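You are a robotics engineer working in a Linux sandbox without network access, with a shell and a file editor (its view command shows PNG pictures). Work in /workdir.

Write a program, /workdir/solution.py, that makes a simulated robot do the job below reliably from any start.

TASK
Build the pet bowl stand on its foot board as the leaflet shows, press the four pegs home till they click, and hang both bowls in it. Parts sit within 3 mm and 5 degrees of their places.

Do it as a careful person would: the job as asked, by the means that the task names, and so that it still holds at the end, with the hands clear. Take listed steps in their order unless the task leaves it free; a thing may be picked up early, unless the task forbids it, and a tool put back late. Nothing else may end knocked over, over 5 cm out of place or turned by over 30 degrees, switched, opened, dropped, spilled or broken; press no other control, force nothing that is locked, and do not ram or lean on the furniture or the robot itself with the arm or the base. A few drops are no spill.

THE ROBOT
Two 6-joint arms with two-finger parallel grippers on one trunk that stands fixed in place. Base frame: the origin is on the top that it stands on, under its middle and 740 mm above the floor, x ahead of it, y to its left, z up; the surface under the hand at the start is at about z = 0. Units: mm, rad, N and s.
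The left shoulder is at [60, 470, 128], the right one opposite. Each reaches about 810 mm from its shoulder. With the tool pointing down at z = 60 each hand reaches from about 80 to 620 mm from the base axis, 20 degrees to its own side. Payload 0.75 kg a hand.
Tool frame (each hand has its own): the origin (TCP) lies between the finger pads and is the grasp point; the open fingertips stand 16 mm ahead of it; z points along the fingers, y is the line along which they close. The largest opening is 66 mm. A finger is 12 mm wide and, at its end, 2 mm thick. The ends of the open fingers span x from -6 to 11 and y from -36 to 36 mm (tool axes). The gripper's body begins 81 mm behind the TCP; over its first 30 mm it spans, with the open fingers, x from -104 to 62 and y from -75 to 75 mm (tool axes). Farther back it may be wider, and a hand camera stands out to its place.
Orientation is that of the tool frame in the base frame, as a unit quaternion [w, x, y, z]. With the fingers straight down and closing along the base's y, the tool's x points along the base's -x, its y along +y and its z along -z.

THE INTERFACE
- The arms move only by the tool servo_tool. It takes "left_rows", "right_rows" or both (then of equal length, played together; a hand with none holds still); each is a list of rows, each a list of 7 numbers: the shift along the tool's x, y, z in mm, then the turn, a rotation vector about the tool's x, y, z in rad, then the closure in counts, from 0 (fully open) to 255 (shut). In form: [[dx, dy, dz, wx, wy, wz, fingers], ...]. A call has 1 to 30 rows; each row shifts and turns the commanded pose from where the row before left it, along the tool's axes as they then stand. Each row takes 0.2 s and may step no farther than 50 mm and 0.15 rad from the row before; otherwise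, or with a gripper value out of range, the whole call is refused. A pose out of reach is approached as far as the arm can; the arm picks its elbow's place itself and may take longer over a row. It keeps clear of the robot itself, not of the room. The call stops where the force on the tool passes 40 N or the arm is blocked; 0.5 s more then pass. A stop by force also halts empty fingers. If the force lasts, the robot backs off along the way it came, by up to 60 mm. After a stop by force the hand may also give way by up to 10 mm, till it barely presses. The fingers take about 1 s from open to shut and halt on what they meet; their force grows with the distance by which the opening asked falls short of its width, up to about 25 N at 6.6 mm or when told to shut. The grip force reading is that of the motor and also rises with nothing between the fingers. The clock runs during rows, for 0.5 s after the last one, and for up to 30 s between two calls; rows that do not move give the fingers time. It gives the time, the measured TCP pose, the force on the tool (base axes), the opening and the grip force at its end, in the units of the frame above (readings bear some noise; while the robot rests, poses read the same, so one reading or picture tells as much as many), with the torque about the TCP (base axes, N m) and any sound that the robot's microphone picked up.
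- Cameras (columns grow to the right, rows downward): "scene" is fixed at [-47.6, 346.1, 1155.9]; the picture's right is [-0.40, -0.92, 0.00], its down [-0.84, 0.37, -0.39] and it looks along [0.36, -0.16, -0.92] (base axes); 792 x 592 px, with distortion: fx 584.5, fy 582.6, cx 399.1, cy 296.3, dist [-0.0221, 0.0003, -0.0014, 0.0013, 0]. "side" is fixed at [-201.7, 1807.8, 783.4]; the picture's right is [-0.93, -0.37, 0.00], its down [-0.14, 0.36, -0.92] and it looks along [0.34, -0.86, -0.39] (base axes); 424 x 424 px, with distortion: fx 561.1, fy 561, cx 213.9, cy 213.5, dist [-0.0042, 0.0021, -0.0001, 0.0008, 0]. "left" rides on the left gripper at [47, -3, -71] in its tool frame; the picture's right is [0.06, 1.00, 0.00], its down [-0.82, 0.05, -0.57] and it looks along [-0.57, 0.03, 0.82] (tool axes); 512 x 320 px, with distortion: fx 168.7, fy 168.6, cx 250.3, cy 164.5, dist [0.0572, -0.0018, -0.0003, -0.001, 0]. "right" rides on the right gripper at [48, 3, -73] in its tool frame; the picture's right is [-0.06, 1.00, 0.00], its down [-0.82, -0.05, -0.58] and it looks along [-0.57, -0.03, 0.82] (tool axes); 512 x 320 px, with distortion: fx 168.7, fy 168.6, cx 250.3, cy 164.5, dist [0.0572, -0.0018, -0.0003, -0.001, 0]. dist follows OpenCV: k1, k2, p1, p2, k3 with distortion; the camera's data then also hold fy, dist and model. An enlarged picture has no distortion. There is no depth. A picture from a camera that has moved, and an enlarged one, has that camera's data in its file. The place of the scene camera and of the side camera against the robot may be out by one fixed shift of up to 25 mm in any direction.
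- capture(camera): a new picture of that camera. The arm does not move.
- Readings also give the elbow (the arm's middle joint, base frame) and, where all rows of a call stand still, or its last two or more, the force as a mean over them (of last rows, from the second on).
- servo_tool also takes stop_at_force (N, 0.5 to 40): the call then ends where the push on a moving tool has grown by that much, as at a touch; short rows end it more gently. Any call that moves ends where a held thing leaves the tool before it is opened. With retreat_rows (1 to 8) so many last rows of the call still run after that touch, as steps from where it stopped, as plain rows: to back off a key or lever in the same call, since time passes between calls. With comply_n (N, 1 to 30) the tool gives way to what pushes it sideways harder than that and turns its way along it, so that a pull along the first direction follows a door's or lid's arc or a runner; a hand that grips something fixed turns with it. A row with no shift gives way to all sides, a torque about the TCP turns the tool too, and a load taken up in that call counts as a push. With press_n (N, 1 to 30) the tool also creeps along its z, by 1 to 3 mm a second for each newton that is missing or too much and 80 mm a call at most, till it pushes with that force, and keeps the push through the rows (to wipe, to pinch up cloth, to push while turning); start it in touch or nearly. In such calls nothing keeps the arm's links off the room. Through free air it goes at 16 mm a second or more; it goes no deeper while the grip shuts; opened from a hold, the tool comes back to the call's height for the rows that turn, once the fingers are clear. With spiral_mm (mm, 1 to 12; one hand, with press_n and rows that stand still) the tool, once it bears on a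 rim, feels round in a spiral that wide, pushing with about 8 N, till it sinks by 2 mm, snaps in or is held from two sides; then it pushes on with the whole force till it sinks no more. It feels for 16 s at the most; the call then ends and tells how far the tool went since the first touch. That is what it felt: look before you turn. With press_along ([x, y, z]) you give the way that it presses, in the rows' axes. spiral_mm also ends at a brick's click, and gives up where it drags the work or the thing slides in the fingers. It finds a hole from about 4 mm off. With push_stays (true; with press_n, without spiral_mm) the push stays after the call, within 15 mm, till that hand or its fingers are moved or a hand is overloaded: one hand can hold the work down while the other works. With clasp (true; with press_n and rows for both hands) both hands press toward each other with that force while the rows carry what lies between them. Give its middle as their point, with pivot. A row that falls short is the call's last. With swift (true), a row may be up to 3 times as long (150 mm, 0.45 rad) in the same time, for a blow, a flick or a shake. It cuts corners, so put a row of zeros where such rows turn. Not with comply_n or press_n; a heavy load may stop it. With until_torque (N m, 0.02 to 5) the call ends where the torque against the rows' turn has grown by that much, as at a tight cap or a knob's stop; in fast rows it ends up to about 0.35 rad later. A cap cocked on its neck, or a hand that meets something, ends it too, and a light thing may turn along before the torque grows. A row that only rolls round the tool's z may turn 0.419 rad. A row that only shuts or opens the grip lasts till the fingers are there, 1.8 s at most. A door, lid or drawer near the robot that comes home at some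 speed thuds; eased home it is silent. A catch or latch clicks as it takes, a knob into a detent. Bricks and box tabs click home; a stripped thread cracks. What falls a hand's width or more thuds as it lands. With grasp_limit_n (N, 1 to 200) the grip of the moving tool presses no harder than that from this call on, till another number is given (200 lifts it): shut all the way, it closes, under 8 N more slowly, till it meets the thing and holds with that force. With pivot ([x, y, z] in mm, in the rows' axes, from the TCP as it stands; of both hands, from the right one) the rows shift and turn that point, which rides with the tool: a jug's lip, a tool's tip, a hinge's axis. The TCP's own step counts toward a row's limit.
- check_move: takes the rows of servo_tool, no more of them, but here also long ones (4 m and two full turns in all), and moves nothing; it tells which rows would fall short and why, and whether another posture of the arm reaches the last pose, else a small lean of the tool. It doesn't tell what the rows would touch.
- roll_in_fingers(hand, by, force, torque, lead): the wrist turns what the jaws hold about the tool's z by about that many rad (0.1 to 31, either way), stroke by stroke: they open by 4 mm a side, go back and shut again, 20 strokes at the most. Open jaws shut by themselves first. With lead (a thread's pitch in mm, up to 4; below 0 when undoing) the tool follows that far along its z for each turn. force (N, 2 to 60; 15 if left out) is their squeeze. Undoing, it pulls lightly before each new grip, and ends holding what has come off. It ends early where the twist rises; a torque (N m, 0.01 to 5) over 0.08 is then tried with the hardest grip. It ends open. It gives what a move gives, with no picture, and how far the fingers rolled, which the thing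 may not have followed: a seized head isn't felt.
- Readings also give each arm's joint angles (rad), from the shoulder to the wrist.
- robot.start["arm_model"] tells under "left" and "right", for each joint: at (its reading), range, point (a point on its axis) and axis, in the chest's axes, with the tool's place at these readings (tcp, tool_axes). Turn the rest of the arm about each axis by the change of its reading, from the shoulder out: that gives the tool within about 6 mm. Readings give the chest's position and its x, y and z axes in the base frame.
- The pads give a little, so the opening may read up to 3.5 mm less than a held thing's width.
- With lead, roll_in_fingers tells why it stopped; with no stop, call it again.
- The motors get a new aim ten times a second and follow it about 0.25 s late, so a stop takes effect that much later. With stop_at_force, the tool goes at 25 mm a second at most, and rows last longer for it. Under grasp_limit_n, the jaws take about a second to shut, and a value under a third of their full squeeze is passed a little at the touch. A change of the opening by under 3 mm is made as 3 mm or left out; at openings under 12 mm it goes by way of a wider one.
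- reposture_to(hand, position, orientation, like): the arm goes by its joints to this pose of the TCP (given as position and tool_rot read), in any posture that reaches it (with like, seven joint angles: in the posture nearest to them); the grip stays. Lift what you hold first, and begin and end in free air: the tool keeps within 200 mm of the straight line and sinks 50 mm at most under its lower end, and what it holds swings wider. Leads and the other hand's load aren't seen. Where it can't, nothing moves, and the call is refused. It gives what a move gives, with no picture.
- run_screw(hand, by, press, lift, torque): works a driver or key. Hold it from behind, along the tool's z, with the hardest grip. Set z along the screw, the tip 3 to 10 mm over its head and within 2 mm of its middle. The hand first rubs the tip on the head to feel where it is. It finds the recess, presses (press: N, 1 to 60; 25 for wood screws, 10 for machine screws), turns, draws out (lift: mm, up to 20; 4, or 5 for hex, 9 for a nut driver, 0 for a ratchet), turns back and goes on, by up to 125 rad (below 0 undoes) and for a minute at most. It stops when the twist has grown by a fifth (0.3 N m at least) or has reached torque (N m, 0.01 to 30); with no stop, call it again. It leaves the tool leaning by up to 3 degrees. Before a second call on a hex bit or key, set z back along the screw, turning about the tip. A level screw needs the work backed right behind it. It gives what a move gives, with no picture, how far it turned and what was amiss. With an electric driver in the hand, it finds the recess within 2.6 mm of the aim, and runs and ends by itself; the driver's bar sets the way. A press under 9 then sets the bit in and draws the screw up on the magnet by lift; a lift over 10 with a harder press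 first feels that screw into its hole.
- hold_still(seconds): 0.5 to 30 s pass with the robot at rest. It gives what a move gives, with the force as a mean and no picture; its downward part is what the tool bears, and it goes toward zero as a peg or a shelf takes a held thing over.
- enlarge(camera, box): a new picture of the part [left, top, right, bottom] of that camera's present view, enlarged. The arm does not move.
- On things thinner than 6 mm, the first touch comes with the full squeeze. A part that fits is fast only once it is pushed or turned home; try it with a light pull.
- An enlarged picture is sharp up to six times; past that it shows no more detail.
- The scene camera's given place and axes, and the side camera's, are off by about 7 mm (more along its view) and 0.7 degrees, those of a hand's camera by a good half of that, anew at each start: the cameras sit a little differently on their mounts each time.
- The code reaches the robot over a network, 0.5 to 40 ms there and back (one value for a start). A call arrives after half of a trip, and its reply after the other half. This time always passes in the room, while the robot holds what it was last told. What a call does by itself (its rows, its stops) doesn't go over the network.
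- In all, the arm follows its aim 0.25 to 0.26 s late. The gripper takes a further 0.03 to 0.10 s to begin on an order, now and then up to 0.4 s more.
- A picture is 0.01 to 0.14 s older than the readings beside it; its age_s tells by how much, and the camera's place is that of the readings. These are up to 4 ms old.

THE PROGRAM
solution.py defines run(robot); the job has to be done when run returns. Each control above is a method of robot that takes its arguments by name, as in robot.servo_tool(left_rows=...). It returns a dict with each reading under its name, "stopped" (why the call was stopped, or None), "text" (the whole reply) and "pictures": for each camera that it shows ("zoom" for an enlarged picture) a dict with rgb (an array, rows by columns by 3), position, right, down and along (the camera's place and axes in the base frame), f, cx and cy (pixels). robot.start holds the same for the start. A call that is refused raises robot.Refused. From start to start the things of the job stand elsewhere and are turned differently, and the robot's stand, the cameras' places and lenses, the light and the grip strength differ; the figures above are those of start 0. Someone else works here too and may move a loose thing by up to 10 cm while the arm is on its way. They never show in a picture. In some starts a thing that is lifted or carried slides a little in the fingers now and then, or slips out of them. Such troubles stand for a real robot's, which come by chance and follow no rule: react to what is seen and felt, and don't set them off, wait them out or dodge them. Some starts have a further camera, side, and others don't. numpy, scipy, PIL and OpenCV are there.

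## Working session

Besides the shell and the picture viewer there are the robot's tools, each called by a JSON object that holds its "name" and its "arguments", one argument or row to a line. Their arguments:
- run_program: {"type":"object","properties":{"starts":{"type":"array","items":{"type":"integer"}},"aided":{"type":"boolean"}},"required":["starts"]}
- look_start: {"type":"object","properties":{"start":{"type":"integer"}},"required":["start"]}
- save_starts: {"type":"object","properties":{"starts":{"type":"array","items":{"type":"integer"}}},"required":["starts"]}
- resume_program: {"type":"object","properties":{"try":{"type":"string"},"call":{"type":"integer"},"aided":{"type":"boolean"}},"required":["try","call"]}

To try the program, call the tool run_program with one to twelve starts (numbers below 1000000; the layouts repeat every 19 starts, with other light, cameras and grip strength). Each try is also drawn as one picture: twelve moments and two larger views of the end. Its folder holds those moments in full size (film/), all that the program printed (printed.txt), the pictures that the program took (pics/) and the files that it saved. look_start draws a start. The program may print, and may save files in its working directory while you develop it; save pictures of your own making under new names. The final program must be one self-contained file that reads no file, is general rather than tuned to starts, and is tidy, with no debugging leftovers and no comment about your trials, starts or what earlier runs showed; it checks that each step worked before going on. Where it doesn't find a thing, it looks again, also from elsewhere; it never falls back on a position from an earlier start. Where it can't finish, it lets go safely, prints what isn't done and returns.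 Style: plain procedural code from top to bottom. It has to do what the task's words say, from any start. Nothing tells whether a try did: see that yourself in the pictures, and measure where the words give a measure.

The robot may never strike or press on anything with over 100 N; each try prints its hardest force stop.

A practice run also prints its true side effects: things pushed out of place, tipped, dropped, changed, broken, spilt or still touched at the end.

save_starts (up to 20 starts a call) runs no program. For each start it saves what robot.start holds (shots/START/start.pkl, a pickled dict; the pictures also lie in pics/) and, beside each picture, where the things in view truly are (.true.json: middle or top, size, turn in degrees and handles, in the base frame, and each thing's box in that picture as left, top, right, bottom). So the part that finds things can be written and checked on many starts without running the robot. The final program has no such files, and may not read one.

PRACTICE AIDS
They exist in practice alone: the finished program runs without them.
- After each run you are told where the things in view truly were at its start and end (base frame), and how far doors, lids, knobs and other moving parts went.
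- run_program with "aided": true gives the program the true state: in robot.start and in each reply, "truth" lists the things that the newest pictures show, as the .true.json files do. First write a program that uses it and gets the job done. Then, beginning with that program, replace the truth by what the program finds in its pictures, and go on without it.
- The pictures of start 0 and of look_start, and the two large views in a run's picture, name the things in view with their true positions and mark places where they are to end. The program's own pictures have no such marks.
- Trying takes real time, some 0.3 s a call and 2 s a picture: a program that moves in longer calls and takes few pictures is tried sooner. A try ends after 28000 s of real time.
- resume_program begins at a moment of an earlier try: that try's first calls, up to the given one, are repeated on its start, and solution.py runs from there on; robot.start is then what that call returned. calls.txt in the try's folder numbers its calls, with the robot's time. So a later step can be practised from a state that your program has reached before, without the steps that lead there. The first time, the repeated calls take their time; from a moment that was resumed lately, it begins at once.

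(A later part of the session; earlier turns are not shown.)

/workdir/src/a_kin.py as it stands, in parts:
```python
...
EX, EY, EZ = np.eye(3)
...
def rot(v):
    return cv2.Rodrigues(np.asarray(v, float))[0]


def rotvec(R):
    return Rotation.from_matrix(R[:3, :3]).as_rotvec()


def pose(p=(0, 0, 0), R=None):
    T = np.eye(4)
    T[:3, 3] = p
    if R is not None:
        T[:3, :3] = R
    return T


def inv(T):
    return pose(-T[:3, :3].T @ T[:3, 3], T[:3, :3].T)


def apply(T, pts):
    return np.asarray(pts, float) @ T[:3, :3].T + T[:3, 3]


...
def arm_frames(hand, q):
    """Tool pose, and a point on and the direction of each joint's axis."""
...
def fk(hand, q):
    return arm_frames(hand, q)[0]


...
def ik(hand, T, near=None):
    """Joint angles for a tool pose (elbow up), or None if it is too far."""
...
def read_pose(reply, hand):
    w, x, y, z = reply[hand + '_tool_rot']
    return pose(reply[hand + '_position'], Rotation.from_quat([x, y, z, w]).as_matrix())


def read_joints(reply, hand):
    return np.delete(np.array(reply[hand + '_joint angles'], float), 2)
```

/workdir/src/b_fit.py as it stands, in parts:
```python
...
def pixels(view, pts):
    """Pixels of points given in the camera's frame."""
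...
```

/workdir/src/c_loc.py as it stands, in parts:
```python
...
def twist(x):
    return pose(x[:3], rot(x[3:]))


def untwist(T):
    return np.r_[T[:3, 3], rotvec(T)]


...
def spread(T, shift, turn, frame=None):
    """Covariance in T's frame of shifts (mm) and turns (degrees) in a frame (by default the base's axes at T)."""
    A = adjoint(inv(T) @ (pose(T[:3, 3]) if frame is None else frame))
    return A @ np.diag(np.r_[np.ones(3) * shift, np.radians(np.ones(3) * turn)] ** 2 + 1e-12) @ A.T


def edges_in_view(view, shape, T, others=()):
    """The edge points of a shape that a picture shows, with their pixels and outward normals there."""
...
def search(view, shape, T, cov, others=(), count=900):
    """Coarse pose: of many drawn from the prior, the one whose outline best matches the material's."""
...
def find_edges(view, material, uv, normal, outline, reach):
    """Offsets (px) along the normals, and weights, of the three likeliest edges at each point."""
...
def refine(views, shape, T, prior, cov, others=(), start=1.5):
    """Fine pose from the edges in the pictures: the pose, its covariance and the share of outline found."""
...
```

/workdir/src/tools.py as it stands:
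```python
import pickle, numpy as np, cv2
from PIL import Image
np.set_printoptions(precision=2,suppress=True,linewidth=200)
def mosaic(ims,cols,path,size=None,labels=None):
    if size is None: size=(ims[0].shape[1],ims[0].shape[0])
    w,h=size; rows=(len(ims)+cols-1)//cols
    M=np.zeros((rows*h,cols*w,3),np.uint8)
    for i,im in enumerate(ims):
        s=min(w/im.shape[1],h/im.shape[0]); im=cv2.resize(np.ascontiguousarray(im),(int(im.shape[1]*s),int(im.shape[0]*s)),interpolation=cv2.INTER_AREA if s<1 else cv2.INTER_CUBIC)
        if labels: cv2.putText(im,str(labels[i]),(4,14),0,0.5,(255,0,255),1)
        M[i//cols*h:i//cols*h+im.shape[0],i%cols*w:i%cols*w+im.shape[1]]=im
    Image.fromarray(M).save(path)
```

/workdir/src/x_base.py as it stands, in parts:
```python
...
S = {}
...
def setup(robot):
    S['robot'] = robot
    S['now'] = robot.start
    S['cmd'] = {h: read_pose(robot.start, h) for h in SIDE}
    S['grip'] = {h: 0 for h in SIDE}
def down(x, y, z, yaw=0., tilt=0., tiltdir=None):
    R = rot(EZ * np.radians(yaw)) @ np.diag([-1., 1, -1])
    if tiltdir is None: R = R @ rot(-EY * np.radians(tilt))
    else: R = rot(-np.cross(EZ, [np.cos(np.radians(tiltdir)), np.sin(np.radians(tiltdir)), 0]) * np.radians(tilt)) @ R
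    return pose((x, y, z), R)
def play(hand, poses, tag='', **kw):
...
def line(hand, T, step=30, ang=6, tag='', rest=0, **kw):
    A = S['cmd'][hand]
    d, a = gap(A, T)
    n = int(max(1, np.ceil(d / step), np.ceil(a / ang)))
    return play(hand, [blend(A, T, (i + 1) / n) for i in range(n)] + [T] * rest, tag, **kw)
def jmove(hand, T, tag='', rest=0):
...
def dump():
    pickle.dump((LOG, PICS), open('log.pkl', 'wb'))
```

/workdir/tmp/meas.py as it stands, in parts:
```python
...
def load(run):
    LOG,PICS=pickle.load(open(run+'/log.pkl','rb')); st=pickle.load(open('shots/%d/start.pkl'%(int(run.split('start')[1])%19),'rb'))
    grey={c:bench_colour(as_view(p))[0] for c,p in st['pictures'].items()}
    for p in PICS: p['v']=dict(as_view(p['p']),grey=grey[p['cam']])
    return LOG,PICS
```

View /workdir/tmp/a.png

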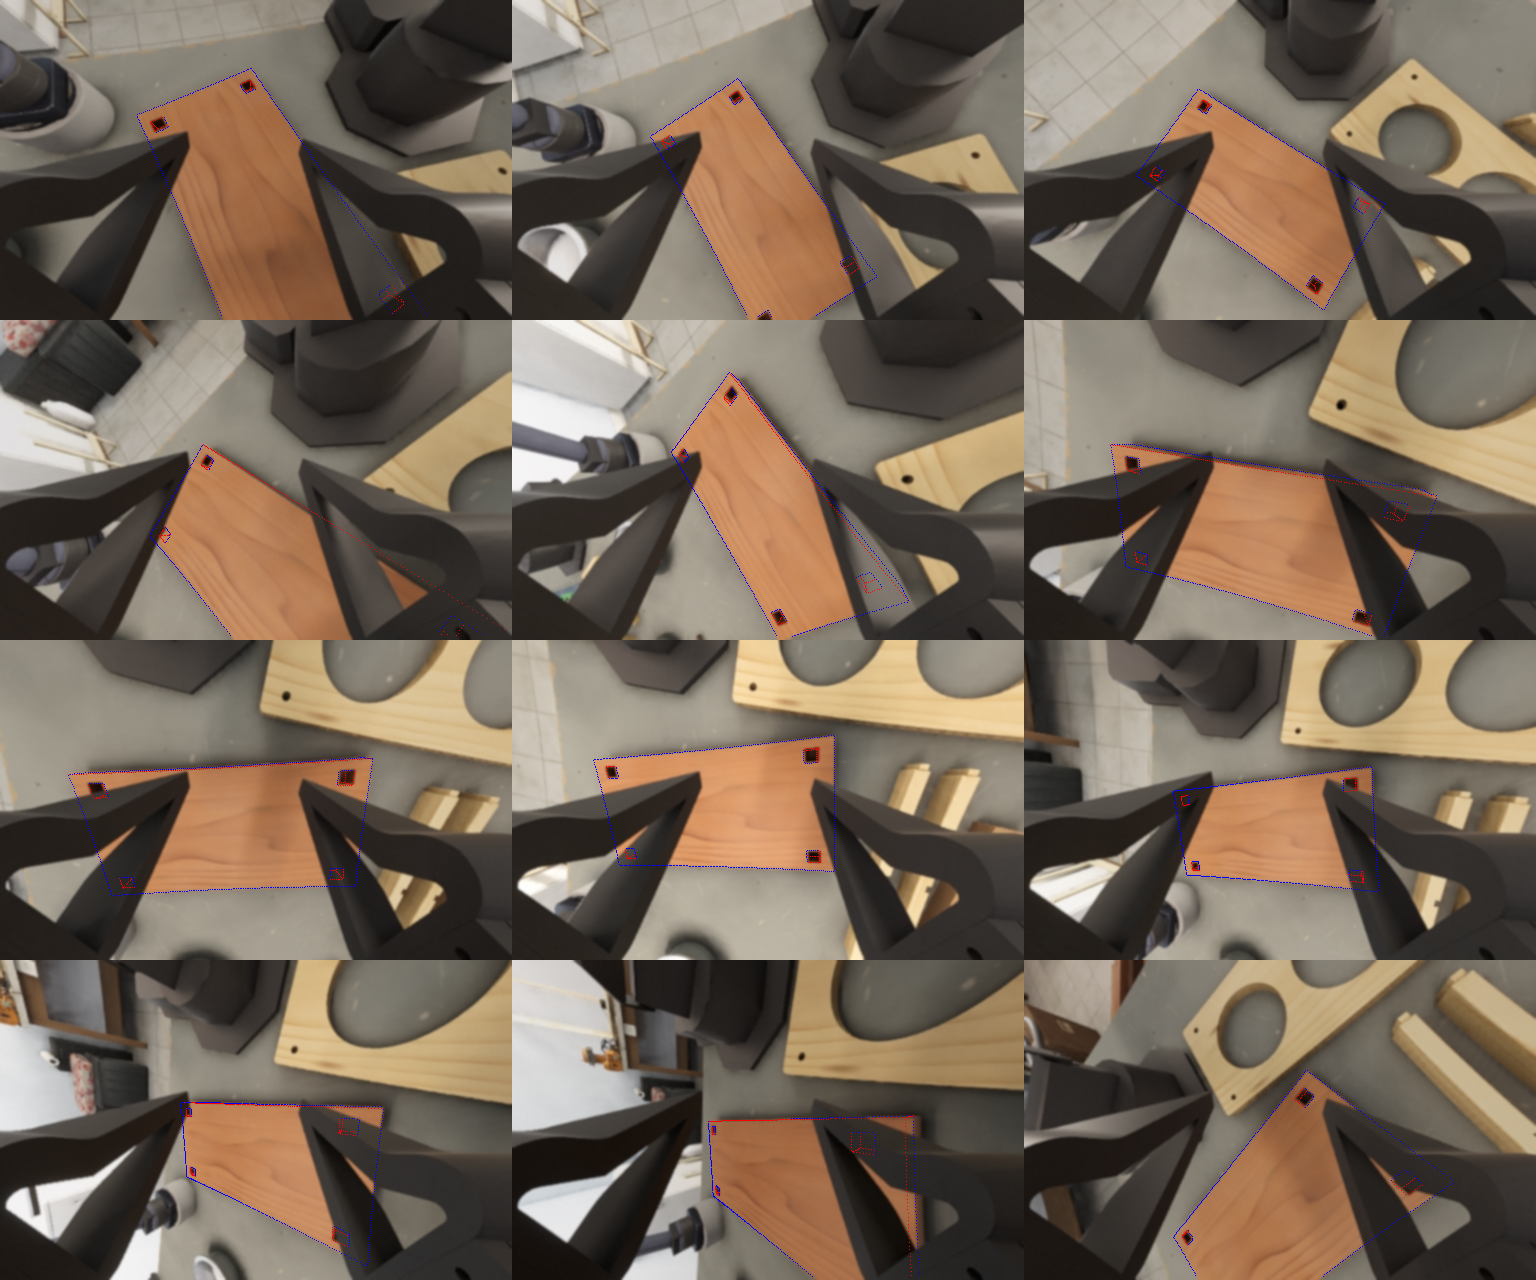

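```bash
cd /workdir && cat > tmp/t2.py <<'E'
exec(open('tmp/meas.py').read())
LOG,PICS=load('runs/007_start9')
st=np.array([p['v']['rgb'] for p in PICS if p['tag']=='pose'])
mx=np.percentile(st[...,0]-st[...,2],85,axis=0); lum=np.median(st.mean(3),0)
mask=((mx<12)&(lum<105)&(st.mean(3).std(0)<32)).astype(np.uint8); mask[:125]=0
mask=cv2.morphologyEx(mask,cv2.MORPH_OPEN,np.ones((3,3),np.uint8))
med=np.median(st,0).astype(np.uint8); 
Image.fromarray(np.vstack([cv2.resize(med,None,fx=2,fy=2),cv2.resize(med*(1-mask[...,None]),None,fx=2,fy=2)])).save('tmp/a.png')
mask=cv2.dilate(mask,np.ones((7,7),np.uint8))
B=pose((169,216,12),rot(EZ*np.radians(15))); sh=SHAPES['board']
out=[]
for p in PICS:
    v=p['v']; v['blocked']=mask; q=read_joints(p['now'],'left')
    cov=spread(B,6,3,v['T'])+spread(B,5,1)
    U,sc=search(v,sh,B,cov)
    U,post,share=refine([v],sh,U,B,cov,start=3)
    U,post,share=refine([v],sh,U,B,cov)
    Ct=B@inv(U)@v['T']; Tr=read_pose(p['now'],'left'); M=inv(Tr)@v['T']
    out.append(dict(q=q,Ct=Ct,Tr=Tr,M=M,post=post,U=U,C=v['T'],share=share,tag=p['tag'],now=p['now']))
pickle.dump(out,open('tmp/cal9.pkl','wb'))
print(np.round([o['share'] for o in out],2))
E
python3 tmp/t2.py 2>&1 | tail -8
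cat > tmp/t3.py <<'E'
exec(open('tmp/meas.py').read())
from scipy.optimize import least_squares
out=[o for o in pickle.load(open('tmp/cal9.pkl','rb')) if o['share']>.8]
B=pose((169,216,12),rot(EZ*np.radians(15))); h='left'
def grav(q):
    T,P,A=arm_frames(h,q); w=P[3]; e=P[2]
    ms=[(0.8,(P[1]+e)/2,2),(0.7,(e+w)/2,3),(0.4,w,4),(0.9,w+T[:3,2]*75-T[:3,0]*12,6)]
    return np.array([sum(m*9.81e-3*np.cross(c-P[j],-EZ)@A[j] for m,c,n in ms if j<n) for j in range(6)])
for o in out: o['g']=grav(o['q']); o['W']=np.linalg.cholesky(np.linalg.inv(o['post'])).T
def res(x,use,raw=False):
    x=x*use; r=[]
    for o in out:
        q=o['q']+x[:6]*1e-2+x[6:12]*1e-2*o['g']+x[24:30]*1e-2*np.tanh(o['g']/0.05)+x[30:36]*1e-2*o['q']
        Bm=B@twist(x[18:24]*[1,1,1,.01,.01,.01])
        C=fk(h,q)@o['M']@twist(x[12:18]*[1,1,1,.01,.01,.01])
        d=untwist(inv(inv(o['C'])@o['U'])@inv(C)@Bm)
        if raw:
            # error at a point on the board plane 150 in front of the tool, in base axes
            E=o['Ct']@inv(B@inv(Bm)@C); tp=apply(o['Ct']@inv(o['M']),[0,0,100.]); r.append(np.r_[apply(E,tp)-tp,np.degrees(rotvec(E))])
        else: r.append(o['W']@d)
    return np.array(r) if raw else np.r_[np.concatenate(r),x/30]
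for name,ix in(('mount+base',[*range(12,24)]),('+off',[*range(1,6),*range(12,24)]),('+flex',[*range(1,6),*range(7,12),*range(12,24)]),('+play',[*range(1,6),*range(7,12),*range(12,24),*range(25,30)]),('+gain',[*range(1,6),*range(7,12),*range(12,24),*range(30,36)])):
    use=np.zeros(36); use[ix]=1
    s=least_squares(res,np.zeros(36),args=(use,),loss='soft_l1',f_scale=2,max_nfev=25)
    R=res(s.x,use,True); print(name,'chi %.2f'%np.sqrt(np.mean(s.fun**2)),'rms',np.sqrt((R**2).mean(0)).round(2)); 
    print((s.x*use).reshape(6,6).round(2))
    if name=='+flex': R0=R
for o,r in zip(out,R0): 
    if o['tag']!='pose': print(o['tag'],r.round(2))
E
python3 tmp/t3.py | head -64
```

```text
<string>:300: RuntimeWarning: overflow encountered in multiply
[0.71 0.77 0.78 0.66 0.75 0.58 0.84 0.77 0.72 0.71 0.71 0.72 0.72 0.71 0.72 0.72 0.72 0.72 0.72 0.72 0.72 0.81 0.89 0.83 0.86 0.84 0.66 0.84 0.87 0.71 0.72 0.73 0.73 0.72 0.7  0.73 0.71 0.71 0.73
 0.72 0.7  0.69 0.81 0.82 0.88 0.84 0.84 0.79 0.81 0.87 0.78 0.74 0.81 0.82 0.77 0.75 0.81 0.79 0.82 0.74 0.75 0.78 0.8  0.92 0.94 0.57 0.52 0.75 0.87 0.8  0.74 0.85 0.85 0.86 0.86 0.85 0.85 0.85
 0.85 0.85 0.85 0.85 0.85 0.85]
mount+base chi 17.39 rms [4.83 3.69 3.07 1.55 1.29 1.42]
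[[  0.     0.    -0.     0.     0.    -0.  ]
 [  0.     0.    -0.    -0.    -0.    -0.  ]
 [ -6.52  -3.3   11.25   0.79   5.35  -1.52]
 [-14.77 -13.06 -14.74  -5.33   0.39   0.05]
 [ -0.    -0.     0.    -0.    -0.     0.  ]
 [ -0.     0.    -0.     0.     0.     0.  ]]
+off chi 3.33 rms [1.04 0.79 0.77 0.29 0.16 0.16]
[[  0.     0.15   0.26  -2.51   4.81  21.87]
 [ -0.     0.    -0.     0.    -0.     0.  ]
 [ 12.83  -0.68  -2.04  -0.32 -10.2   14.4 ]
 [ -7.9    3.9    0.29   0.09   0.28   0.24]
 [ -0.    -0.     0.    -0.     0.     0.  ]
 [  0.     0.     0.    -0.    -0.     0.  ]]
+flex chi 3.22 rms [1.06 0.88 0.77 0.33 0.17 0.15]
[[ 0.   -0.22  1.15 -2.44  4.82  2.5 ]
 [-0.   -0.   -0.17 -0.02 -0.16  3.03]
 [ 3.2  -1.53 -3.09 -0.23  0.9  -1.41]
 [-8.4   4.09  1.13 -0.09  0.23  0.23]
 [ 0.   -0.   -0.   -0.   -0.   -0.  ]
 [-0.   -0.   -0.    0.    0.    0.  ]]
+play chi 3.06 rms [1.2  0.94 0.79 0.33 0.18 0.14]
[[-0.   -0.19  0.31 -2.33  4.79  4.26]
 [-0.    0.   -0.05  1.27 -0.1   1.22]
 [ 3.94 -1.31 -2.76 -0.05 -0.    0.05]
 [-8.53  3.79  1.06 -0.36  0.03  0.2 ]
 [ 0.   -0.19  0.3  -0.27 -0.01  0.25]
 [-0.    0.   -0.   -0.   -0.   -0.  ]]
+gain chi 3.22 rms [1.1  0.88 0.74 0.32 0.17 0.14]
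[[-0.    0.94  0.4  -2.46  4.41 -7.53]
 [ 0.   -0.18  0.    0.72 -0.09  2.14]
 [-1.76 -1.5  -2.91 -0.24  6.64 -9.49]
 [-8.75  4.71 -0.16  0.06  0.27  0.17]
 [ 0.   -0.    0.    0.    0.   -0.  ]
 [-0.    1.51  0.14  0.24  0.15 -0.09]]
rep0-1 [ 0.43  0.03  0.17  0.15 -0.03  0.05]
rep1+1 [-0.27 -1.17  0.39  0.15 -0.1  -0.14]
rep2-1 [ 0.14  0.98  0.57  0.07 -0.14  0.29]
rep3-1 [ 0.65 -0.12 -0.25  0.16 -0.1   0.11]
rep5-1 [ 0.42 -0.74  0.14  0.12  0.03  0.07]
rep0+1 [-2.44 -2.33 -1.15  0.66 -0.42 -0.42]
rep0-1 [-2.05 -1.42 -0.43  0.47 -0.16 -0.28]
rep1+1 [-1.76 -1.7  -1.37  0.5  -0.27 -0.25]
rep1-1 [-0.31 -0.42 -0.52  0.24  0.1   0.06]
rep2+1 [-1.82 -1.71 -0.72  0.54 -0.18 -0.32]
rep2-1 [-0.48 -0.33 -0.93  0.36  0.12  0.04]
rep3+1 [-0.56 -0.63 -0.7   0.39  0.02 -0.06]
rep3-1 [-0.89 -0.77 -0.76  0.29  0.17 -0.11]
rep4+1 [-0.48 -0.78 -0.65  0.32  0.15 -0.04]
rep4-1 [-0.06 -0.71 -0.95  0.27  0.14 -0.01]
rep5+1 [-0.56 -0.39 -1.13  0.34  0.15 -0.02]
rep5-1 [-0.09 -0.23 -1.18  0.37  0.04  0.04]
```

View /workdir/tmp/a.png

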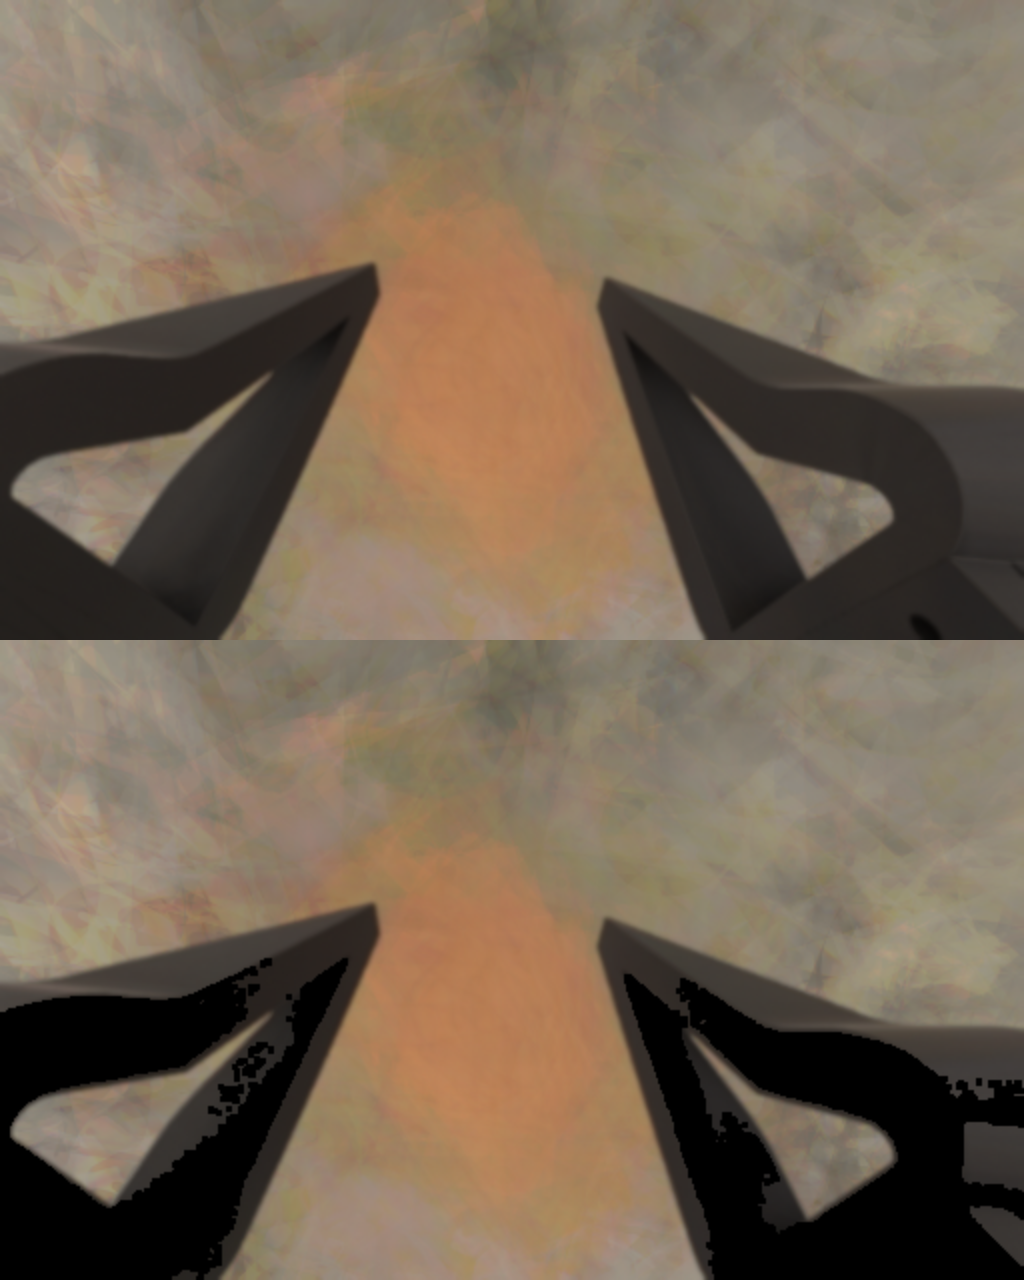

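```bash
cd /workdir && python3 - <<'E'
s=open('tmp/t2.py').read()
s=s.replace("mask=cv2.dilate(mask,np.ones((7,7),np.uint8))","""mask[:]=0
for P in([(0,335),(375,258),(386,297),(230,640),(0,640)],[(603,272),(592,308),(700,640),(1024,640),(1024,383),(900,375)]): cv2.fillPoly(mask,[np.array(P)//2],1)
mask=cv2.dilate(mask,np.ones((7,7),np.uint8))""")
open('tmp/t2.py','w').write(s)
E
python3 tmp/t2.py 2>&1 | tail -3; python3 tmp/t3.py | awk '!/^ ?\[/ || (NR>7 && NR<29)'
```

```text
[0.87 0.91 0.91 0.93 0.89 0.83 0.98 0.86 0.96 0.96 0.96 0.96 0.96 0.96 0.95 0.96 0.96 0.96 0.96 0.96 0.97 0.98 1.   0.92 0.89 0.87 0.92 0.91 0.87 0.83 0.83 0.82 0.83 0.82 0.83 0.82 0.82 0.81 0.83
 0.82 0.82 0.83 0.85 0.93 0.92 0.83 0.86 0.96 0.93 0.94 0.85 0.85 0.92 0.91 0.89 0.88 0.89 0.88 0.91 0.84 0.84 0.85 0.92 0.96 0.84 0.64 0.93 0.94 0.94 0.88 0.94 0.93 0.93 0.94 0.93 0.93 0.94 0.94
 0.94 0.94 0.94 0.94 0.94 0.94]
mount+base chi 16.54 rms [2.66 2.85 3.44 0.58 0.99 1.63]
+off chi 3.08 rms [1.55 1.01 1.91 0.63 0.34 0.19]
[[ -0.     0.31   0.32  -2.6    4.61  22.99]
 [  0.    -0.    -0.     0.     0.    -0.  ]
 [ 12.82  -0.28  -1.55  -0.3  -10.72  15.48]
 [ -7.75   4.05  -0.8    0.01   0.23   0.03]
 [ -0.    -0.    -0.     0.     0.     0.  ]
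 [  0.    -0.    -0.     0.     0.     0.  ]]
+flex chi 3.00 rms [1.54 1.12 1.92 0.65 0.33 0.19]
[[ 0.   -0.15  1.3  -2.6   4.79 20.98]
 [-0.   -0.03 -0.28 -1.42 -0.7   0.44]
 [12.18  0.12 -3.09 -0.39 -9.65 13.87]
 [-7.38  2.81  3.08 -0.57  0.2  -0.01]
 [-0.   -0.    0.   -0.    0.    0.  ]
 [ 0.   -0.    0.    0.    0.   -0.  ]]
+play chi 2.91 rms [1.61 1.12 1.94 0.64 0.35 0.2 ]
[[-0.    0.25  0.58 -2.58  4.77  9.34]
 [-0.   -0.05 -0.3  -0.75  0.27 -6.46]
 [ 6.02 -0.91 -3.11 -0.3  -2.82  4.35]
 [-7.43  2.53  1.4  -0.34  0.18  0.  ]
 [ 0.    0.25  0.61 -0.08 -0.15  0.46]
 [ 0.   -0.    0.   -0.    0.    0.  ]]
+gain chi 2.97 rms [1.53 1.07 1.78 0.61 0.33 0.18]
rep0+1 [-0.26  1.45 -3.29 -0.8  -0.23 -0.08]
rep0-1 [ 0.23  0.97 -4.02 -0.87 -0.24 -0.06]
rep1+1 [ 0.26  1.28 -3.63 -0.8  -0.21  0.05]
rep1-1 [ 0.07  1.47 -3.59 -0.78 -0.16  0.08]
rep2+1 [-0.26  1.24 -3.93 -0.87 -0.22 -0.05]
rep2-1 [ 0.56  1.36 -3.38 -0.84 -0.19  0.03]
rep3+1 [-0.4   1.7  -4.18 -0.99 -0.16  0.08]
rep3-1 [ 0.29  0.97 -3.61 -0.89 -0.11  0.07]
rep4+1 [ 0.38  0.88 -3.69 -1.03 -0.34 -0.05]
rep4-1 [ 0.3   1.33 -3.54 -0.84 -0.18 -0.1 ]
rep5+1 [ 0.01  1.22 -3.59 -0.83 -0.14 -0.05]
rep5-1 [-0.05  2.19 -4.36 -0.9  -0.19  0.11]
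rep0+1 [-0.85 -0.85  0.22  0.41  0.17 -0.02]
rep0-1 [-0.74  0.15 -0.47  0.62  0.31  0.17]
rep1+1 [-0.66 -1.01  0.46  0.52  0.24  0.03]
rep1-1 [-0.41 -1.03  0.46  0.14 -0.01 -0.  ]
rep2+1 [-0.98 -0.57  0.33  0.29  0.03 -0.02]
rep2-1 [-0.6  -0.26 -0.12  0.39  0.13  0.06]
rep3+1 [-0.75 -0.66  0.3   0.18  0.1   0.03]
rep3-1 [-0.12 -1.04  0.69  0.69  0.27  0.03]
rep4+1 [-0.89 -0.35 -0.16  0.54  0.08  0.06]
rep4-1 [-0.63 -0.31 -0.13  0.52  0.14 -0.1 ]
rep5+1 [-0.69  0.06 -0.04  0.55  0.03  0.09]
rep5-1 [-1.03 -0.19 -0.32  0.51  0.16  0.06]
rep0+1 [-0.71  0.54  1.09 -0.18 -0.07  0.02]
rep0-1 [-0.34 -0.59  0.79  0.06 -0.15 -0.14]
rep1+1 [-1.21 -0.88  1.6  -0.28 -0.26 -0.37]
rep1-1 [ 0.39  0.11  0.52 -0.06 -0.11 -0.01]
rep2+1 [-0.21  0.57  0.89 -0.21 -0.12  0.03]
rep2-1 [-0.23  0.36  0.47  0.06 -0.12  0.11]
rep3+1 [ 0.09  0.92 -0.25 -0.08 -0.1   0.1 ]
rep3-1 [ 0.18 -0.39  0.02  0.04 -0.15 -0.05]
rep4+1 [ 0.18  0.74  1.08 -0.16 -0.1   0.16]
rep4-1 [-0.68  0.83  0.18 -0.11 -0.07  0.13]
rep5+1 [-0.2   0.88  0.05 -0.04 -0.03  0.18]
rep5-1 [-0.22 -1.27  0.55  0.07 -0.08 -0.09]
rep0+1 [-2.24 -2.07 -0.68  0.52 -0.47 -0.45]
rep0-1 [-2.48 -1.61 -0.03  0.43 -0.33 -0.41]
rep1+1 [-2.09 -1.69 -0.92  0.44 -0.44 -0.38]
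rep1-1 [-2.04 -1.37 -0.23  0.46 -0.35 -0.29]
rep2+1 [-2.05 -1.7  -0.34  0.48 -0.3  -0.4 ]
rep2-1 [-2.05 -1.13 -0.6   0.54 -0.29 -0.28]
rep3+1 [-2.08 -1.37 -0.4   0.56 -0.36 -0.39]
rep3-1 [-2.75 -1.71 -0.57  0.51 -0.29 -0.46]
rep4+1 [-2.05 -1.57 -0.28  0.47 -0.27 -0.37]
rep4-1 [-1.68 -1.48 -0.64  0.44 -0.28 -0.32]
rep5+1 [-2.3  -1.23 -0.83  0.53 -0.31 -0.38]
rep5-1 [-1.81 -1.08 -0.82  0.57 -0.4  -0.33]
```

```bash
cd /workdir && cat > tmp/t4.py <<'E'
exec(open('tmp/meas.py').read())
from scipy.optimize import least_squares
LOG,PICS=load('runs/007_start9')
out=pickle.load(open('tmp/cal9.pkl','rb'))
mask=np.zeros((320,512),np.uint8)
for P in([(0,335),(375,258),(386,297),(230,640),(0,640)],[(603,272),(592,308),(700,640),(1024,640),(1024,383),(900,375)]): cv2.fillPoly(mask,[np.array(P)//2],1)
mask=cv2.dilate(mask,np.ones((7,7),np.uint8))
B=pose((169,216,12),rot(EZ*np.radians(15))); h='left'; sh=SHAPES['board']
D=[]
for p,o in zip(PICS,out):
    if o['share']<.8 or o['tag']!='pose': continue
    v=p['v']; v['blocked']=mask
    P,N,O,uv,n,_=edges_in_view(v,sh,o['U'])
    off,st=find_edges(v,'board',uv,n,O,2)
    outer=(np.abs(P[:,0])>169)|(np.abs(P[:,1])>84)
    k=(st[:,0]>.25)&(np.abs(off[:,0])<1.5)&O
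    o.update(P=P[k],N=N[k],n=n[k],uv=(uv+off[:,:1]*n)[k],outer=outer[k],v=v); D.append(o)
print(len(D),D[0]['v']['f'],D[0]['v']['c'],D[0]['v']['dist'])
def grav(q):
    T,P,A=arm_frames(h,q); w=P[3]; e=P[2]
    ms=[(0.8,(P[1]+e)/2,2),(0.7,(e+w)/2,3),(0.4,w,4),(0.9,w+T[:3,2]*75-T[:3,0]*12,6)]
    return np.array([sum(m*9.81e-3*np.cross(c-P[j],-EZ)@A[j] for m,c,n in ms if j<n) for j in range(6)])
for o in D: o['g']=grav(o['q'])
def res(x,use,split=False):
    x=x*use; r=[]
    for o in D:
        q=o['q']+x[:6]*1e-2+x[6:12]*1e-2*o['g']+x[24:30]*1e-2*np.tanh(o['g']/0.05)+x[30:36]*1e-2*o['q']
        Bm=B@twist(x[18:24]*[1,1,1,.01,.01,.01])
        C=fk(h,q)@o['M']@twist(x[12:18]*[1,1,1,.01,.01,.01])
        v=dict(f=o['v']['f']+x[36:38],c=o['v']['c']+x[38:40],dist=np.array(o['v']['dist'][:4])+[x[40]*.01,x[41]*.01,0,0])
        P=o['P']+np.sign(o['P'])*np.where(o['outer'][:,None],np.r_[x[42:44],0],np.r_[x[44:46],0])
        r.append(((pixels(v,apply(inv(C)@Bm,P))-o['uv'])*o['n']).sum(1)+x[46]*o['outer']+x[47]*~o['outer'])
    return r if split else np.r_[np.concatenate(r),x/10]
base=[*range(1,5),*range(12,24)]
np.set_printoptions(suppress=True,linewidth=150)
for name,ix in(('off',base),('+bias',base+[46,47]),('+dims',base+[*range(42,48)]),('+lens',base+[*range(36,48)]),('+flex',base+[*range(7,12),*range(36,48)]),('+play',base+[*range(7,12),*range(25,30),*range(36,48)]),('+gain',base+[*range(7,12),*range(30,48)])):
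    use=np.zeros(48); use[ix]=1
    s=least_squares(res,np.zeros(48),args=(use,),loss='soft_l1',f_scale=.3,max_nfev=15)
    print(name,'rms px %.3f mad %.3f'%(np.sqrt(np.mean(s.fun**2)),1.48*np.median(np.abs(s.fun))))
    X=(s.x*use).reshape(8,6).round(2); print(*[('%d:'%i,r) for i,r in enumerate(X) if r.any()],sep='\n') if name in('+dims','+lens','+flex','+play') else 0
E
python3 tmp/t4.py 2>&1 | sed 's/array//g'
```

```text
35 [168.7 168.6] [250.3 164.5] [ 0.06 -0.   -0.   -0.    0.  ]
off rms px 0.527 mad 0.375
+bias rms px 0.484 mad 0.359
+dims rms px 0.455 mad 0.359
('0:', ([-0.  ,  0.24,  0.26, -2.36,  4.68,  0.  ]))
('2:', ([ 1.31, -2.92, -2.87, -0.57,  2.55, -3.79]))
('3:', ([-8.35,  3.76, -0.47, -0.2 ,  0.56,  0.56]))
('7:', ([-0.02, -0.  ,  1.03,  0.9 ,  0.23,  0.83]))
+lens rms px 0.447 mad 0.353
('0:', ([-0.  ,  0.07,  0.36, -2.36,  4.6 , -0.  ]))
('2:', ([ 1.03, -3.32, -2.52, -0.44,  2.48, -3.71]))
('3:', ([-8.35,  3.74, -0.36, -0.25,  0.55,  0.5 ]))
('6:', ([-0.12, -0.06, -0.36, -0.6 ,  0.1 , -0.09]))
('7:', ([0.01, 0.09, 0.95, 0.89, 0.1 , 0.81]))
+flex rms px 0.446 mad 0.352
('0:', ([ 0.  ,  0.53,  0.48, -2.36,  4.68, -0.  ]))
('1:', ([ 0.  , -0.05, -0.09, -0.13,  0.15,  0.98]))
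('2:', ([ 1.12, -3.37, -2.09, -0.39,  2.49, -3.66]))
('3:', ([-8.28,  3.07, -0.73, -0.22,  0.49,  0.47]))
('6:', ([-0.16, -0.1 , -0.29, -0.63, -0.09, -0.02]))
('7:', ([0.28, 0.18, 1.14, 0.94, 0.1 , 0.82]))
+play rms px 0.436 mad 0.344
('0:', ([-0.  ,  0.32,  0.16, -2.34,  4.61,  0.  ]))
('1:', ([-0.  , -0.05, -0.04,  0.61,  0.03, 13.14]))
('2:', ([ 1.17, -3.31, -2.72, -0.43,  2.54, -3.68]))
('3:', ([-8.33,  3.32, -1.2 , -0.12,  0.49,  0.47]))
('4:', ([-0.  ,  0.33,  0.16, -0.12,  0.03, -0.75]))
('6:', ([ 0.09,  0.17, -0.12, -0.39,  0.22, -0.19]))
('7:', ([0.42, 0.35, 1.23, 0.96, 0.01, 0.81]))
+gain rms px 0.427 mad 0.342
```

```bash
cd /workdir
cat > tmp/e.py <<'E'
np.set_printoptions(suppress=True,linewidth=170,precision=1)
def run(robot):
    setup(robot)
    h='left'; rng=np.random.default_rng(0)
    Q=lambda: read_joints(S['now'],h)
    def rep(T):
        t=S['now']['t']; x,y,z,w=Rotation.from_matrix(T[:3,:3]).as_quat()
        S['now']=robot.reposture_to(hand=h,position=[float(v) for v in T[:3,3]],orientation=[float(v) for v in(w,x,y,z)],like=[float(v) for v in np.insert(ik(h,T),2,0)]); S['cmd'][h]=T
        print('rep dt %.1f'%(S['now']['t']-t),(ik(h,T)-Q())*1e3)
    def bands(tag):
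        q=ik(h,S['cmd'][h]); L=[]
        d=np.array([.012,.03,.025,.02,.02,.02])*[1,-1,1,1,1,1]
        for s in(-1,1):
            play(h,[fk(h,q+s*d*k) for k in(.6,.8,1)]); L.append((q+s*d-Q())*1e3)
        play(h,[fk(h,q)])
        print(tag,'mid',(L[0]+L[1])/2,'half',np.abs(L[0]-L[1])/2)
        return np.minimum(*L)*1e-3,np.maximum(*L)*1e-3
    bands('start')
    T0=down(230,230,110,0); rep(T0); bands('after rep')
    rep(down(330,50,110,20)); bands('after rep far')
    jmove(h,T0); lo,hi=bands('back')
    errs=[]
    G=read_pose(S['now'],h)
    for i in range(14):
        G=pose(T0[:3,3]+rng.normal(size=3)*[3,3,3],T0[:3,:3]@rot(rng.normal(size=3)*0.01)); g=ik(h,G); E=[]
        for k in range(3):
            q=Q(); e=g-q; tol=np.array([3,3,3,8,8,10])*1e-4
            c=np.where(e>tol,g+hi,np.where(e<-tol,g+lo,q+(lo+hi)/2))
            play(h,[fk(h,c)]*2); m=Q()-q
            hi=np.where((e>tol),np.where(m>2e-4,hi+0.6*(c-Q()-hi),hi+np.abs(e)),hi); lo=np.where(e<-tol,np.where(m<-2e-4,lo+0.6*(c-Q()-lo),lo-np.abs(e)),lo)
            E.append(read_pose(S['now'],h)[:3,3]-G[:3,3])
            if k==0: e0=e*1e3; e1=(g-Q())*1e3
        p=read_pose(S['now'],h)[:3,3]
        if i%4==0: S['now']=robot.hold_still(seconds=3); print('  creep',read_pose(S['now'],h)[:3,3]-p)
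        print(i,e0,e1,*E)
    print(lo*1e3,hi*1e3)
    S['grip'][h]=255
    line(h,down(230,230,50,0),rest=3); print(read_pose(S['now'],h)[:3,3],S['now']['left_contact_force'])
    r=line(h,down(230,230,10,0),step=3,stop_at_force=8); print(r['text'])
    S['cmd'][h]=read_pose(r,h); line(h,pose(S['cmd'][h][:3,3]+EZ*70,S['cmd'][h][:3,:3])); bands('after stop')
    rep(T0); line(h,down(230,230,46,0),rest=1)
    for n in(10,25):
        r=play(h,[S['cmd'][h]]*12,press_n=n); print(r['text'])
    S['now']=r=robot.hold_still(seconds=1); print(r['text'])
    S['cmd'][h]=read_pose(r,h); line(h,pose(S['cmd'][h][:3,3]+EZ*70,S['cmd'][h][:3,:3])); print(read_pose(S['now'],h)[:3,3]); bands('after press')
E
cat src/a_kin.py src/b_fit.py src/c_loc.py src/x_base.py tmp/e.py > solution.py
```

```text
(no output)
```

{"name": "run_program", "arguments": {
  "starts": [9]
}}

```text
start 9: the program ran to its end; ended at 89 s after 76 calls; force stops 1, the hardest at 46 N; side effects: none; picture: runs/008_start9/film.png
truly, at the start (base frame, mm): foot board middle [169.0, 216.0, 12.0], turned 15.0 degrees; stand leg middle [177.0, -307.0, 15.0], turned -151.0 degrees; stand leg middle [263.0, -301.0, 15.0], turned -170.0 degrees; stand leg middle [312.0, -254.0, 15.0], turned -170.0 degrees; stand leg middle [369.0, -286.0, 15.0], turned -178.0 degrees; long rail middle [407.0, 188.0, 14.0], turned -89.0 degrees; end rail middle [402.0, 565.0, 14.0], turned -175.0 degrees; long rail middle [448.0, 189.0, 14.0], turned -89.0 degrees; end rail middle [382.0, 646.0, 14.0], turned 146.0 degrees; narrow cross rail middle [515.0, -256.0, 10.0], turned 162.0 degrees; two-hole stand top middle [350.0, 448.0, 7.0], turned -1.0 degrees; steel pet bowl middle [171.0, -85.0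, 20.0], turned -111.0 degrees; steel pet bowl middle [410.0, -116.0, 20.0], turned -89.0 degrees; dark peg middle [500.0, 253.0, 25.0], turned -93.0 degrees; dark peg middle [498.0, 209.0, 25.0], turned -93.0 degrees; dark peg middle [380.0, -7.0, 7.0], turned 144.0 degrees
truly, at the end (base frame, mm): foot board middle [169.0, 216.0, 12.0], turned 15.0 degrees; stand leg middle [177.0, -307.0, 15.0], turned -151.0 degrees; stand leg middle [263.0, -301.0, 15.0], turned -170.0 degrees; stand leg middle [312.0, -254.0, 15.0], turned -170.0 degrees; stand leg middle [369.0, -286.0, 15.0], turned -178.0 degrees; long rail middle [407.0, 188.0, 14.0], turned -89.0 degrees; end rail middle [402.0, 565.0, 14.0], turned -175.0 degrees; long rail middle [448.0, 189.0, 14.0], turned -89.0 degrees; end rail middle [382.0, 646.0, 14.0], turned 146.0 degrees; narrow cross rail middle [515.0, -256.0, 10.0], turned 162.0 degrees; two-hole stand top middle [350.0, 448.0, 7.0], turned -1.0 degrees; steel pet bowl middle [171.0, -85.0, 20.0], turned -111.0 degrees; steel pet bowl middle [410.0, -116.0, 20.0], turned -89.0 degrees; dark peg middle [500.0, 253.0, 25.0], turned -93.0 degrees; dark peg middle [498.0, 209.0, 25.0], turned -93.0 degrees; dark peg middle [380.0, -7.0, 7.0], turned 144.0 degrees
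 0.0, -0.02]
right_gripper_width: 66.1
right_grip_force: 0.1
right_joint angles: [0.916, 0.346, 0.0, 1.133, -0.002, 1.679, 0.913]
right_elbow: [155.8, -345.0, 389.8]
left joints allow a turn about the tool's z of: [4.014, -2.094]
chest position: [-0.0, -0.0, 127.9]
chest axes: [[1.0, 0.0, 0.0], [0.0, 1.0, 0.0], [0.0, 0.0, 1.0]]
stops so far: 1, the hardest at 46 N
stopped in row 4 (left hand): the force on the tool passed its limit at 46 N (the readings are from after the stop); the commanded pose is now the measured one
t: 83.7
left_position: [229.1, 232.1, 40.6]
left_tool_rot: [0.001, 0.0, 1.0, 0.0]
left_contact_force: [-0.2, 1.0, 0.7]
left_mean force: [-4.61, 3.76, 22.09]
left_moment: [0.13, 0.04, -0.04]
left_gripper_width: 0.0
left_grip_force: 0.0
left_joint angles: [0.953, -0.007, 0.0, 2.255, 0.0, 0.892, 0.951]
left_elbow: [93.0, 423.0, 427.9]
right_position: [336.2, -110.8, 218.0]
right_tool_rot: [-0.004, -0.002, 1.0, -0.007]
right_contact_force: [0.0, -0.6, -0.5]
right_mean force: [-0.12, 0.04, -0.21]
right_moment: [-0.02, 0.0, -0.02]
right_gripper_width: 66.1
right_grip_force: 0.1
right_joint angles: [0.916, 0.346, 0.0, 1.133, -0.002, 1.679, 0.913]
right_elbow: [155.8, -345.0, 389.8]
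left joints allow a turn about the tool's z of: [4.014, -2.094]
chest position: [-0.0, -0.0, 127.9]
chest axes: [[1.0, 0.0, 0.0], [0.0, 1.0, 0.0], [0.0, 0.0, 1.0]]
stops so far: 1, the hardest at 46 N
stopped in row 4 (left hand): the force on the tool passed its limit at 46 N (the readings are from after the stop); the commanded pose is now the measured one
t: 85.2
left_position: [229.1, 232.0, 40.6]
left_tool_rot: [0.001, 0.0, 1.0, -0.001]
left_contact_force: [-0.8, 1.8, 0.3]
left_mean force: [-0.71, 1.32, 0.69]
left_moment: [0.09, 0.01, -0.01]
left_gripper_width: 0.0
left_grip_force: 0.0
left_joint angles: [0.953, -0.005, 0.0, 2.253, 0.0, 0.892, 0.951]
left_elbow: [93.0, 423.0, 427.9]
right_position: [336.2, -110.8, 218.0]
right_tool_rot: [-0.004, -0.002, 1.0, -0.007]
right_contact_force: [-0.1, 0.1, 0.6]
right_mean force: [-0.08, -0.02, 0.21]
right_moment: [-0.03, 0.01, -0.02]
right_gripper_width: 66.1
right_grip_force: 0.0
right_joint angles: [0.916, 0.346, 0.0, 1.133, -0.002, 1.679, 0.913]
right_elbow: [155.8, -345.0, 389.8]
chest position: [-0.0, -0.0, 127.9]
chest axes: [[1.0, 0.0, 0.0], [0.0, 1.0, 0.0], [0.0, 0.0, 1.0]]
stops so far: 1, the hardest at 46 N
[228.1 233.6 102.7]
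after press mid [-0.1 -5.1 -2.3 -1.5  1.3  2.1] half [ 2.5 12.5  6.5  5.   5.   2.5]
```

```bash
cd /workdir && grep -v -E '^(right_|chest|left_elbow|left_tool_rot|left joints|stops so|left_gri)' runs/008_start9/printed.txt | head -70
```

```text
start mid [-0.5 -5.2 -1.2 -1.8  1.3 -0.9] half [ 1.5 19.   7.5  3.5  4.   1. ]
rep dt 1.6 [  1.5 -29.2   6.2  -0.   -8.5   5.5]
after rep mid [  2.5 -13.7  -6.3  -2.5  -2.    3. ] half [ 2.  13.5  7.5  1.5  4.5  2.5]
rep dt 1.7 [  2.5  -2.2 -17.3  -2.    8.1   8.5]
after rep far mid [ -0.  -25.7  -1.8   0.   -2.4   3. ] half [ 0.5 20.5  9.5  6.   2.5  2.5]
back mid [ -0.  -15.2  -5.3  -0.5  -0.5   2.5] half [ 0.5 16.   8.5  3.5  6.   2. ]
  creep [-0.4  0.8 -1. ]
0 [ -3.2  -4.7 -16.   -7.1   1.3  -3.1] [ 0.8  4.3 -1.   0.9 -2.7 -1.1] [-0.1  0.7  1. ] [-0.1 -0.8  0.3] [-0.5  0.4 -1.5]
1 [-11.5   6.   -0.7  -8.7  -2.1  -4.2] [-2.5 -2.   2.3  0.3  0.9 -3.2] [-0.1 -1.4  0. ] [-1.  -0.1  0.1] [ 0.7  0.5 -0.2]
2 [37.3 -9.7 14.7  4.5 -9.4 40.5] [-4.7  1.3 -2.3  2.5  4.6 -9.5] [-0.6 -0.8  0. ] [-0.6 -0.7 -0.4] [ 1.2 -1.2  1.3]
3 [-38.  -11.9   5.5  13.   -8.9 -45.7] [ 2.  -1.9  0.5  1.   0.1  3.3] [1.1 0.2 0.2] [1.  0.3 0.1] [0.7 0.2 0.5]
  creep [ 0.4 -0.6  1.1]
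4 [ 10.6  25.4 -20.  -12.   15.   17.5] [ 1.6  1.4 -6.   0.   6.   5.5] [ 0.1  1.1 -1.7] [-0.8 -0.5 -0.2] [0.3 0.7 1.1]
5 [ 11.9 -11.4  13.6  14.3  -6.8   6.1] [ 0.9  4.6 -2.4 -1.7  1.2 -6.9] [-0.3  0.2  0.4] [ 0.1 -0.5  1. ] [-0.8 -0.3 -0.1]
6 [ -3.2 -12.4   3.3  -4.8  -8.7 -10.6] [-1.2 -5.4  1.3 -4.8 -3.7 -0.6] [-0.7 -0.5 -0.9] [ 0.9 -0.  -0.2] [-0.8  0.2  0.2]
7 [-30.9  29.3 -23.7   8.6  28.3 -40.8] [ 2.1 -0.7 -1.7 -5.4  0.3 -0.8] [-0.1 -0.4  0.1] [-0.4 -0.7  0.5] [-1.9  1.7 -1.5]
  creep [-0.4  0.5 -0.1]
8 [  1.7   0.4  -6.6 -16.9  -0.6  18.3] [ 1.7  0.4 -6.6 -0.9 -0.6  4.3] [-1.2  1.6 -1.7] [ 1.6 -1.6  0.6] [ 0.4 -1.2  0.8]
9 [ 25.  -24.1  27.8   9.6 -23.5  34.3] [2.  1.9 1.8 0.6 1.5 6.3] [ 1.3 -0.4  0.9] [-0.8  0.7 -0.7] [ 0.2  0.1 -0.6]
10 [ -2.   22.1 -39.2   6.9  33.7 -13.3] [-2.  -0.9  0.8  2.9  3.7 -1.3] [ 0.9 -1.   0.2] [ 0.8 -0.1  0.5] [ 0.2 -0.9 -0. ]
11 [-26.9   3.3   8.4 -11.7   3.  -29.3] [ 3.1 -0.7  0.4 -1.7 -1.   1.7] [ 0.1  0.5 -0.2] [ 0.3  0.5 -0.5] [ 0.1  0.3 -0.5]
  creep [ 0.6 -0.5  1.3]
12 [ 16.6  -1.  -14.3  -0.1   2.9  10.7] [ 2.6  1.   1.7 -2.1  2.9  8.7] [ 1.2 -0.4  0.4] [-0.6  0.5 -0.9] [-0.8 -0.6  0.1]
13 [-15.3 -20.4  43.4   6.6 -24.4  -1.3] [-1.3 -2.4  3.4 -5.4 -1.4  4.7] [-0.1 -1.2  0.3] [ 0.5 -0.6 -0.5] [-0.   0.6 -0.2]
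[ -6.6 -27.3 -14.8  -4.6  -0.8  -6.4] [ 0.8 -4.1 -1.8 -0.7  4.9  1.5]
[228.8 229.1  49.8] [-0.4, -0.3, 4.0]
STOPPED  stopped in row 6 (left hand): the force on the tool changed by as much as was asked; the commanded pose now lies on the row's line, as far along as the tool got t: 73.4
left_position: [227.7, 230.5, 40.6]
left_contact_force: [-0.6, 0.9, 0.2]
left_moment: [-0.09, -0.07, -0.02]
left_joint angles: [0.962, 0.003, 0.0, 2.244, -0.003, 0.906, 0.965]
stopped in row 6 (left hand): the force on the tool changed by as much as was asked; the commanded pose now lies on the row's line, as far along as the tool got
t: 73.4
left_position: [227.7, 230.5, 40.6]
left_contact_force: [-0.6, 0.9, 0.2]
left_moment: [-0.09, -0.07, -0.02]
left_joint angles: [0.962, 0.003, 0.0, 2.244, -0.003, 0.906, 0.965]
stopped in row 6 (left hand): the force on the tool changed by as much as was asked; the commanded pose now lies on the row's line, as far along as the tool got
after stop mid [ 6.1 -2.8 -3.8 -6.2 -3.8 10.2] half [ 1.5 15.   7.5  6.5  5.   2.5]
rep dt 0.7 [-3.5  2.8 -4.8 -2.  -5.5 -1.5]
t: 82.5
left_position: [228.8, 231.5, 40.5]
left_contact_force: [-1.4, 0.7, 9.9]
left_mean force: [-2.39, 2.09, 14.73]
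left_moment: [-0.06, -0.03, 0.03]
left_joint angles: [0.955, -0.003, 0.0, 2.251, 0.002, 0.894, 0.951]
STOPPED  stopped in row 4 (left hand): the force on the tool passed its limit at 46 N (the readings are from after the stop); the commanded pose is now the measured one t: 83.7
left_position: [229.1, 232.1, 40.6]
left_contact_force: [-0.2, 1.0, 0.7]
left_mean force: [-4.61, 3.76, 22.09]
left_moment: [0.13, 0.04, -0.04]
left_joint angles: [0.953, -0.007, 0.0, 2.255, 0.0, 0.892, 0.951]
stopped in row 4 (left hand): the force on the tool passed its limit at 46 N (the readings are from after the stop); the commanded pose is now the measured one
t: 83.7
left_position: [229.1, 232.1, 40.6]
left_contact_force: [-0.2, 1.0, 0.7]
left_mean force: [-4.61, 3.76, 22.09]
left_moment: [0.13, 0.04, -0.04]
left_joint angles: [0.953, -0.007, 0.0, 2.255, 0.0, 0.892, 0.951]
stopped in row 4 (left hand): the force on the tool passed its limit at 46 N (the readings are from after the stop); the commanded pose is now the measured one
t: 85.2
left_position: [229.1, 232.0, 40.6]
left_contact_force: [-0.8, 1.8, 0.3]
left_mean force: [-0.71, 1.32, 0.69]
left_moment: [0.09, 0.01, -0.01]
left_joint angles: [0.953, -0.005, 0.0, 2.253, 0.0, 0.892, 0.951]
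[228.1 233.6 102.7]
after press mid [-0.1 -5.1 -2.3 -1.5  1.3  2.1] half [ 2.5 12.5  6.5  5.   5.   2.5]
```

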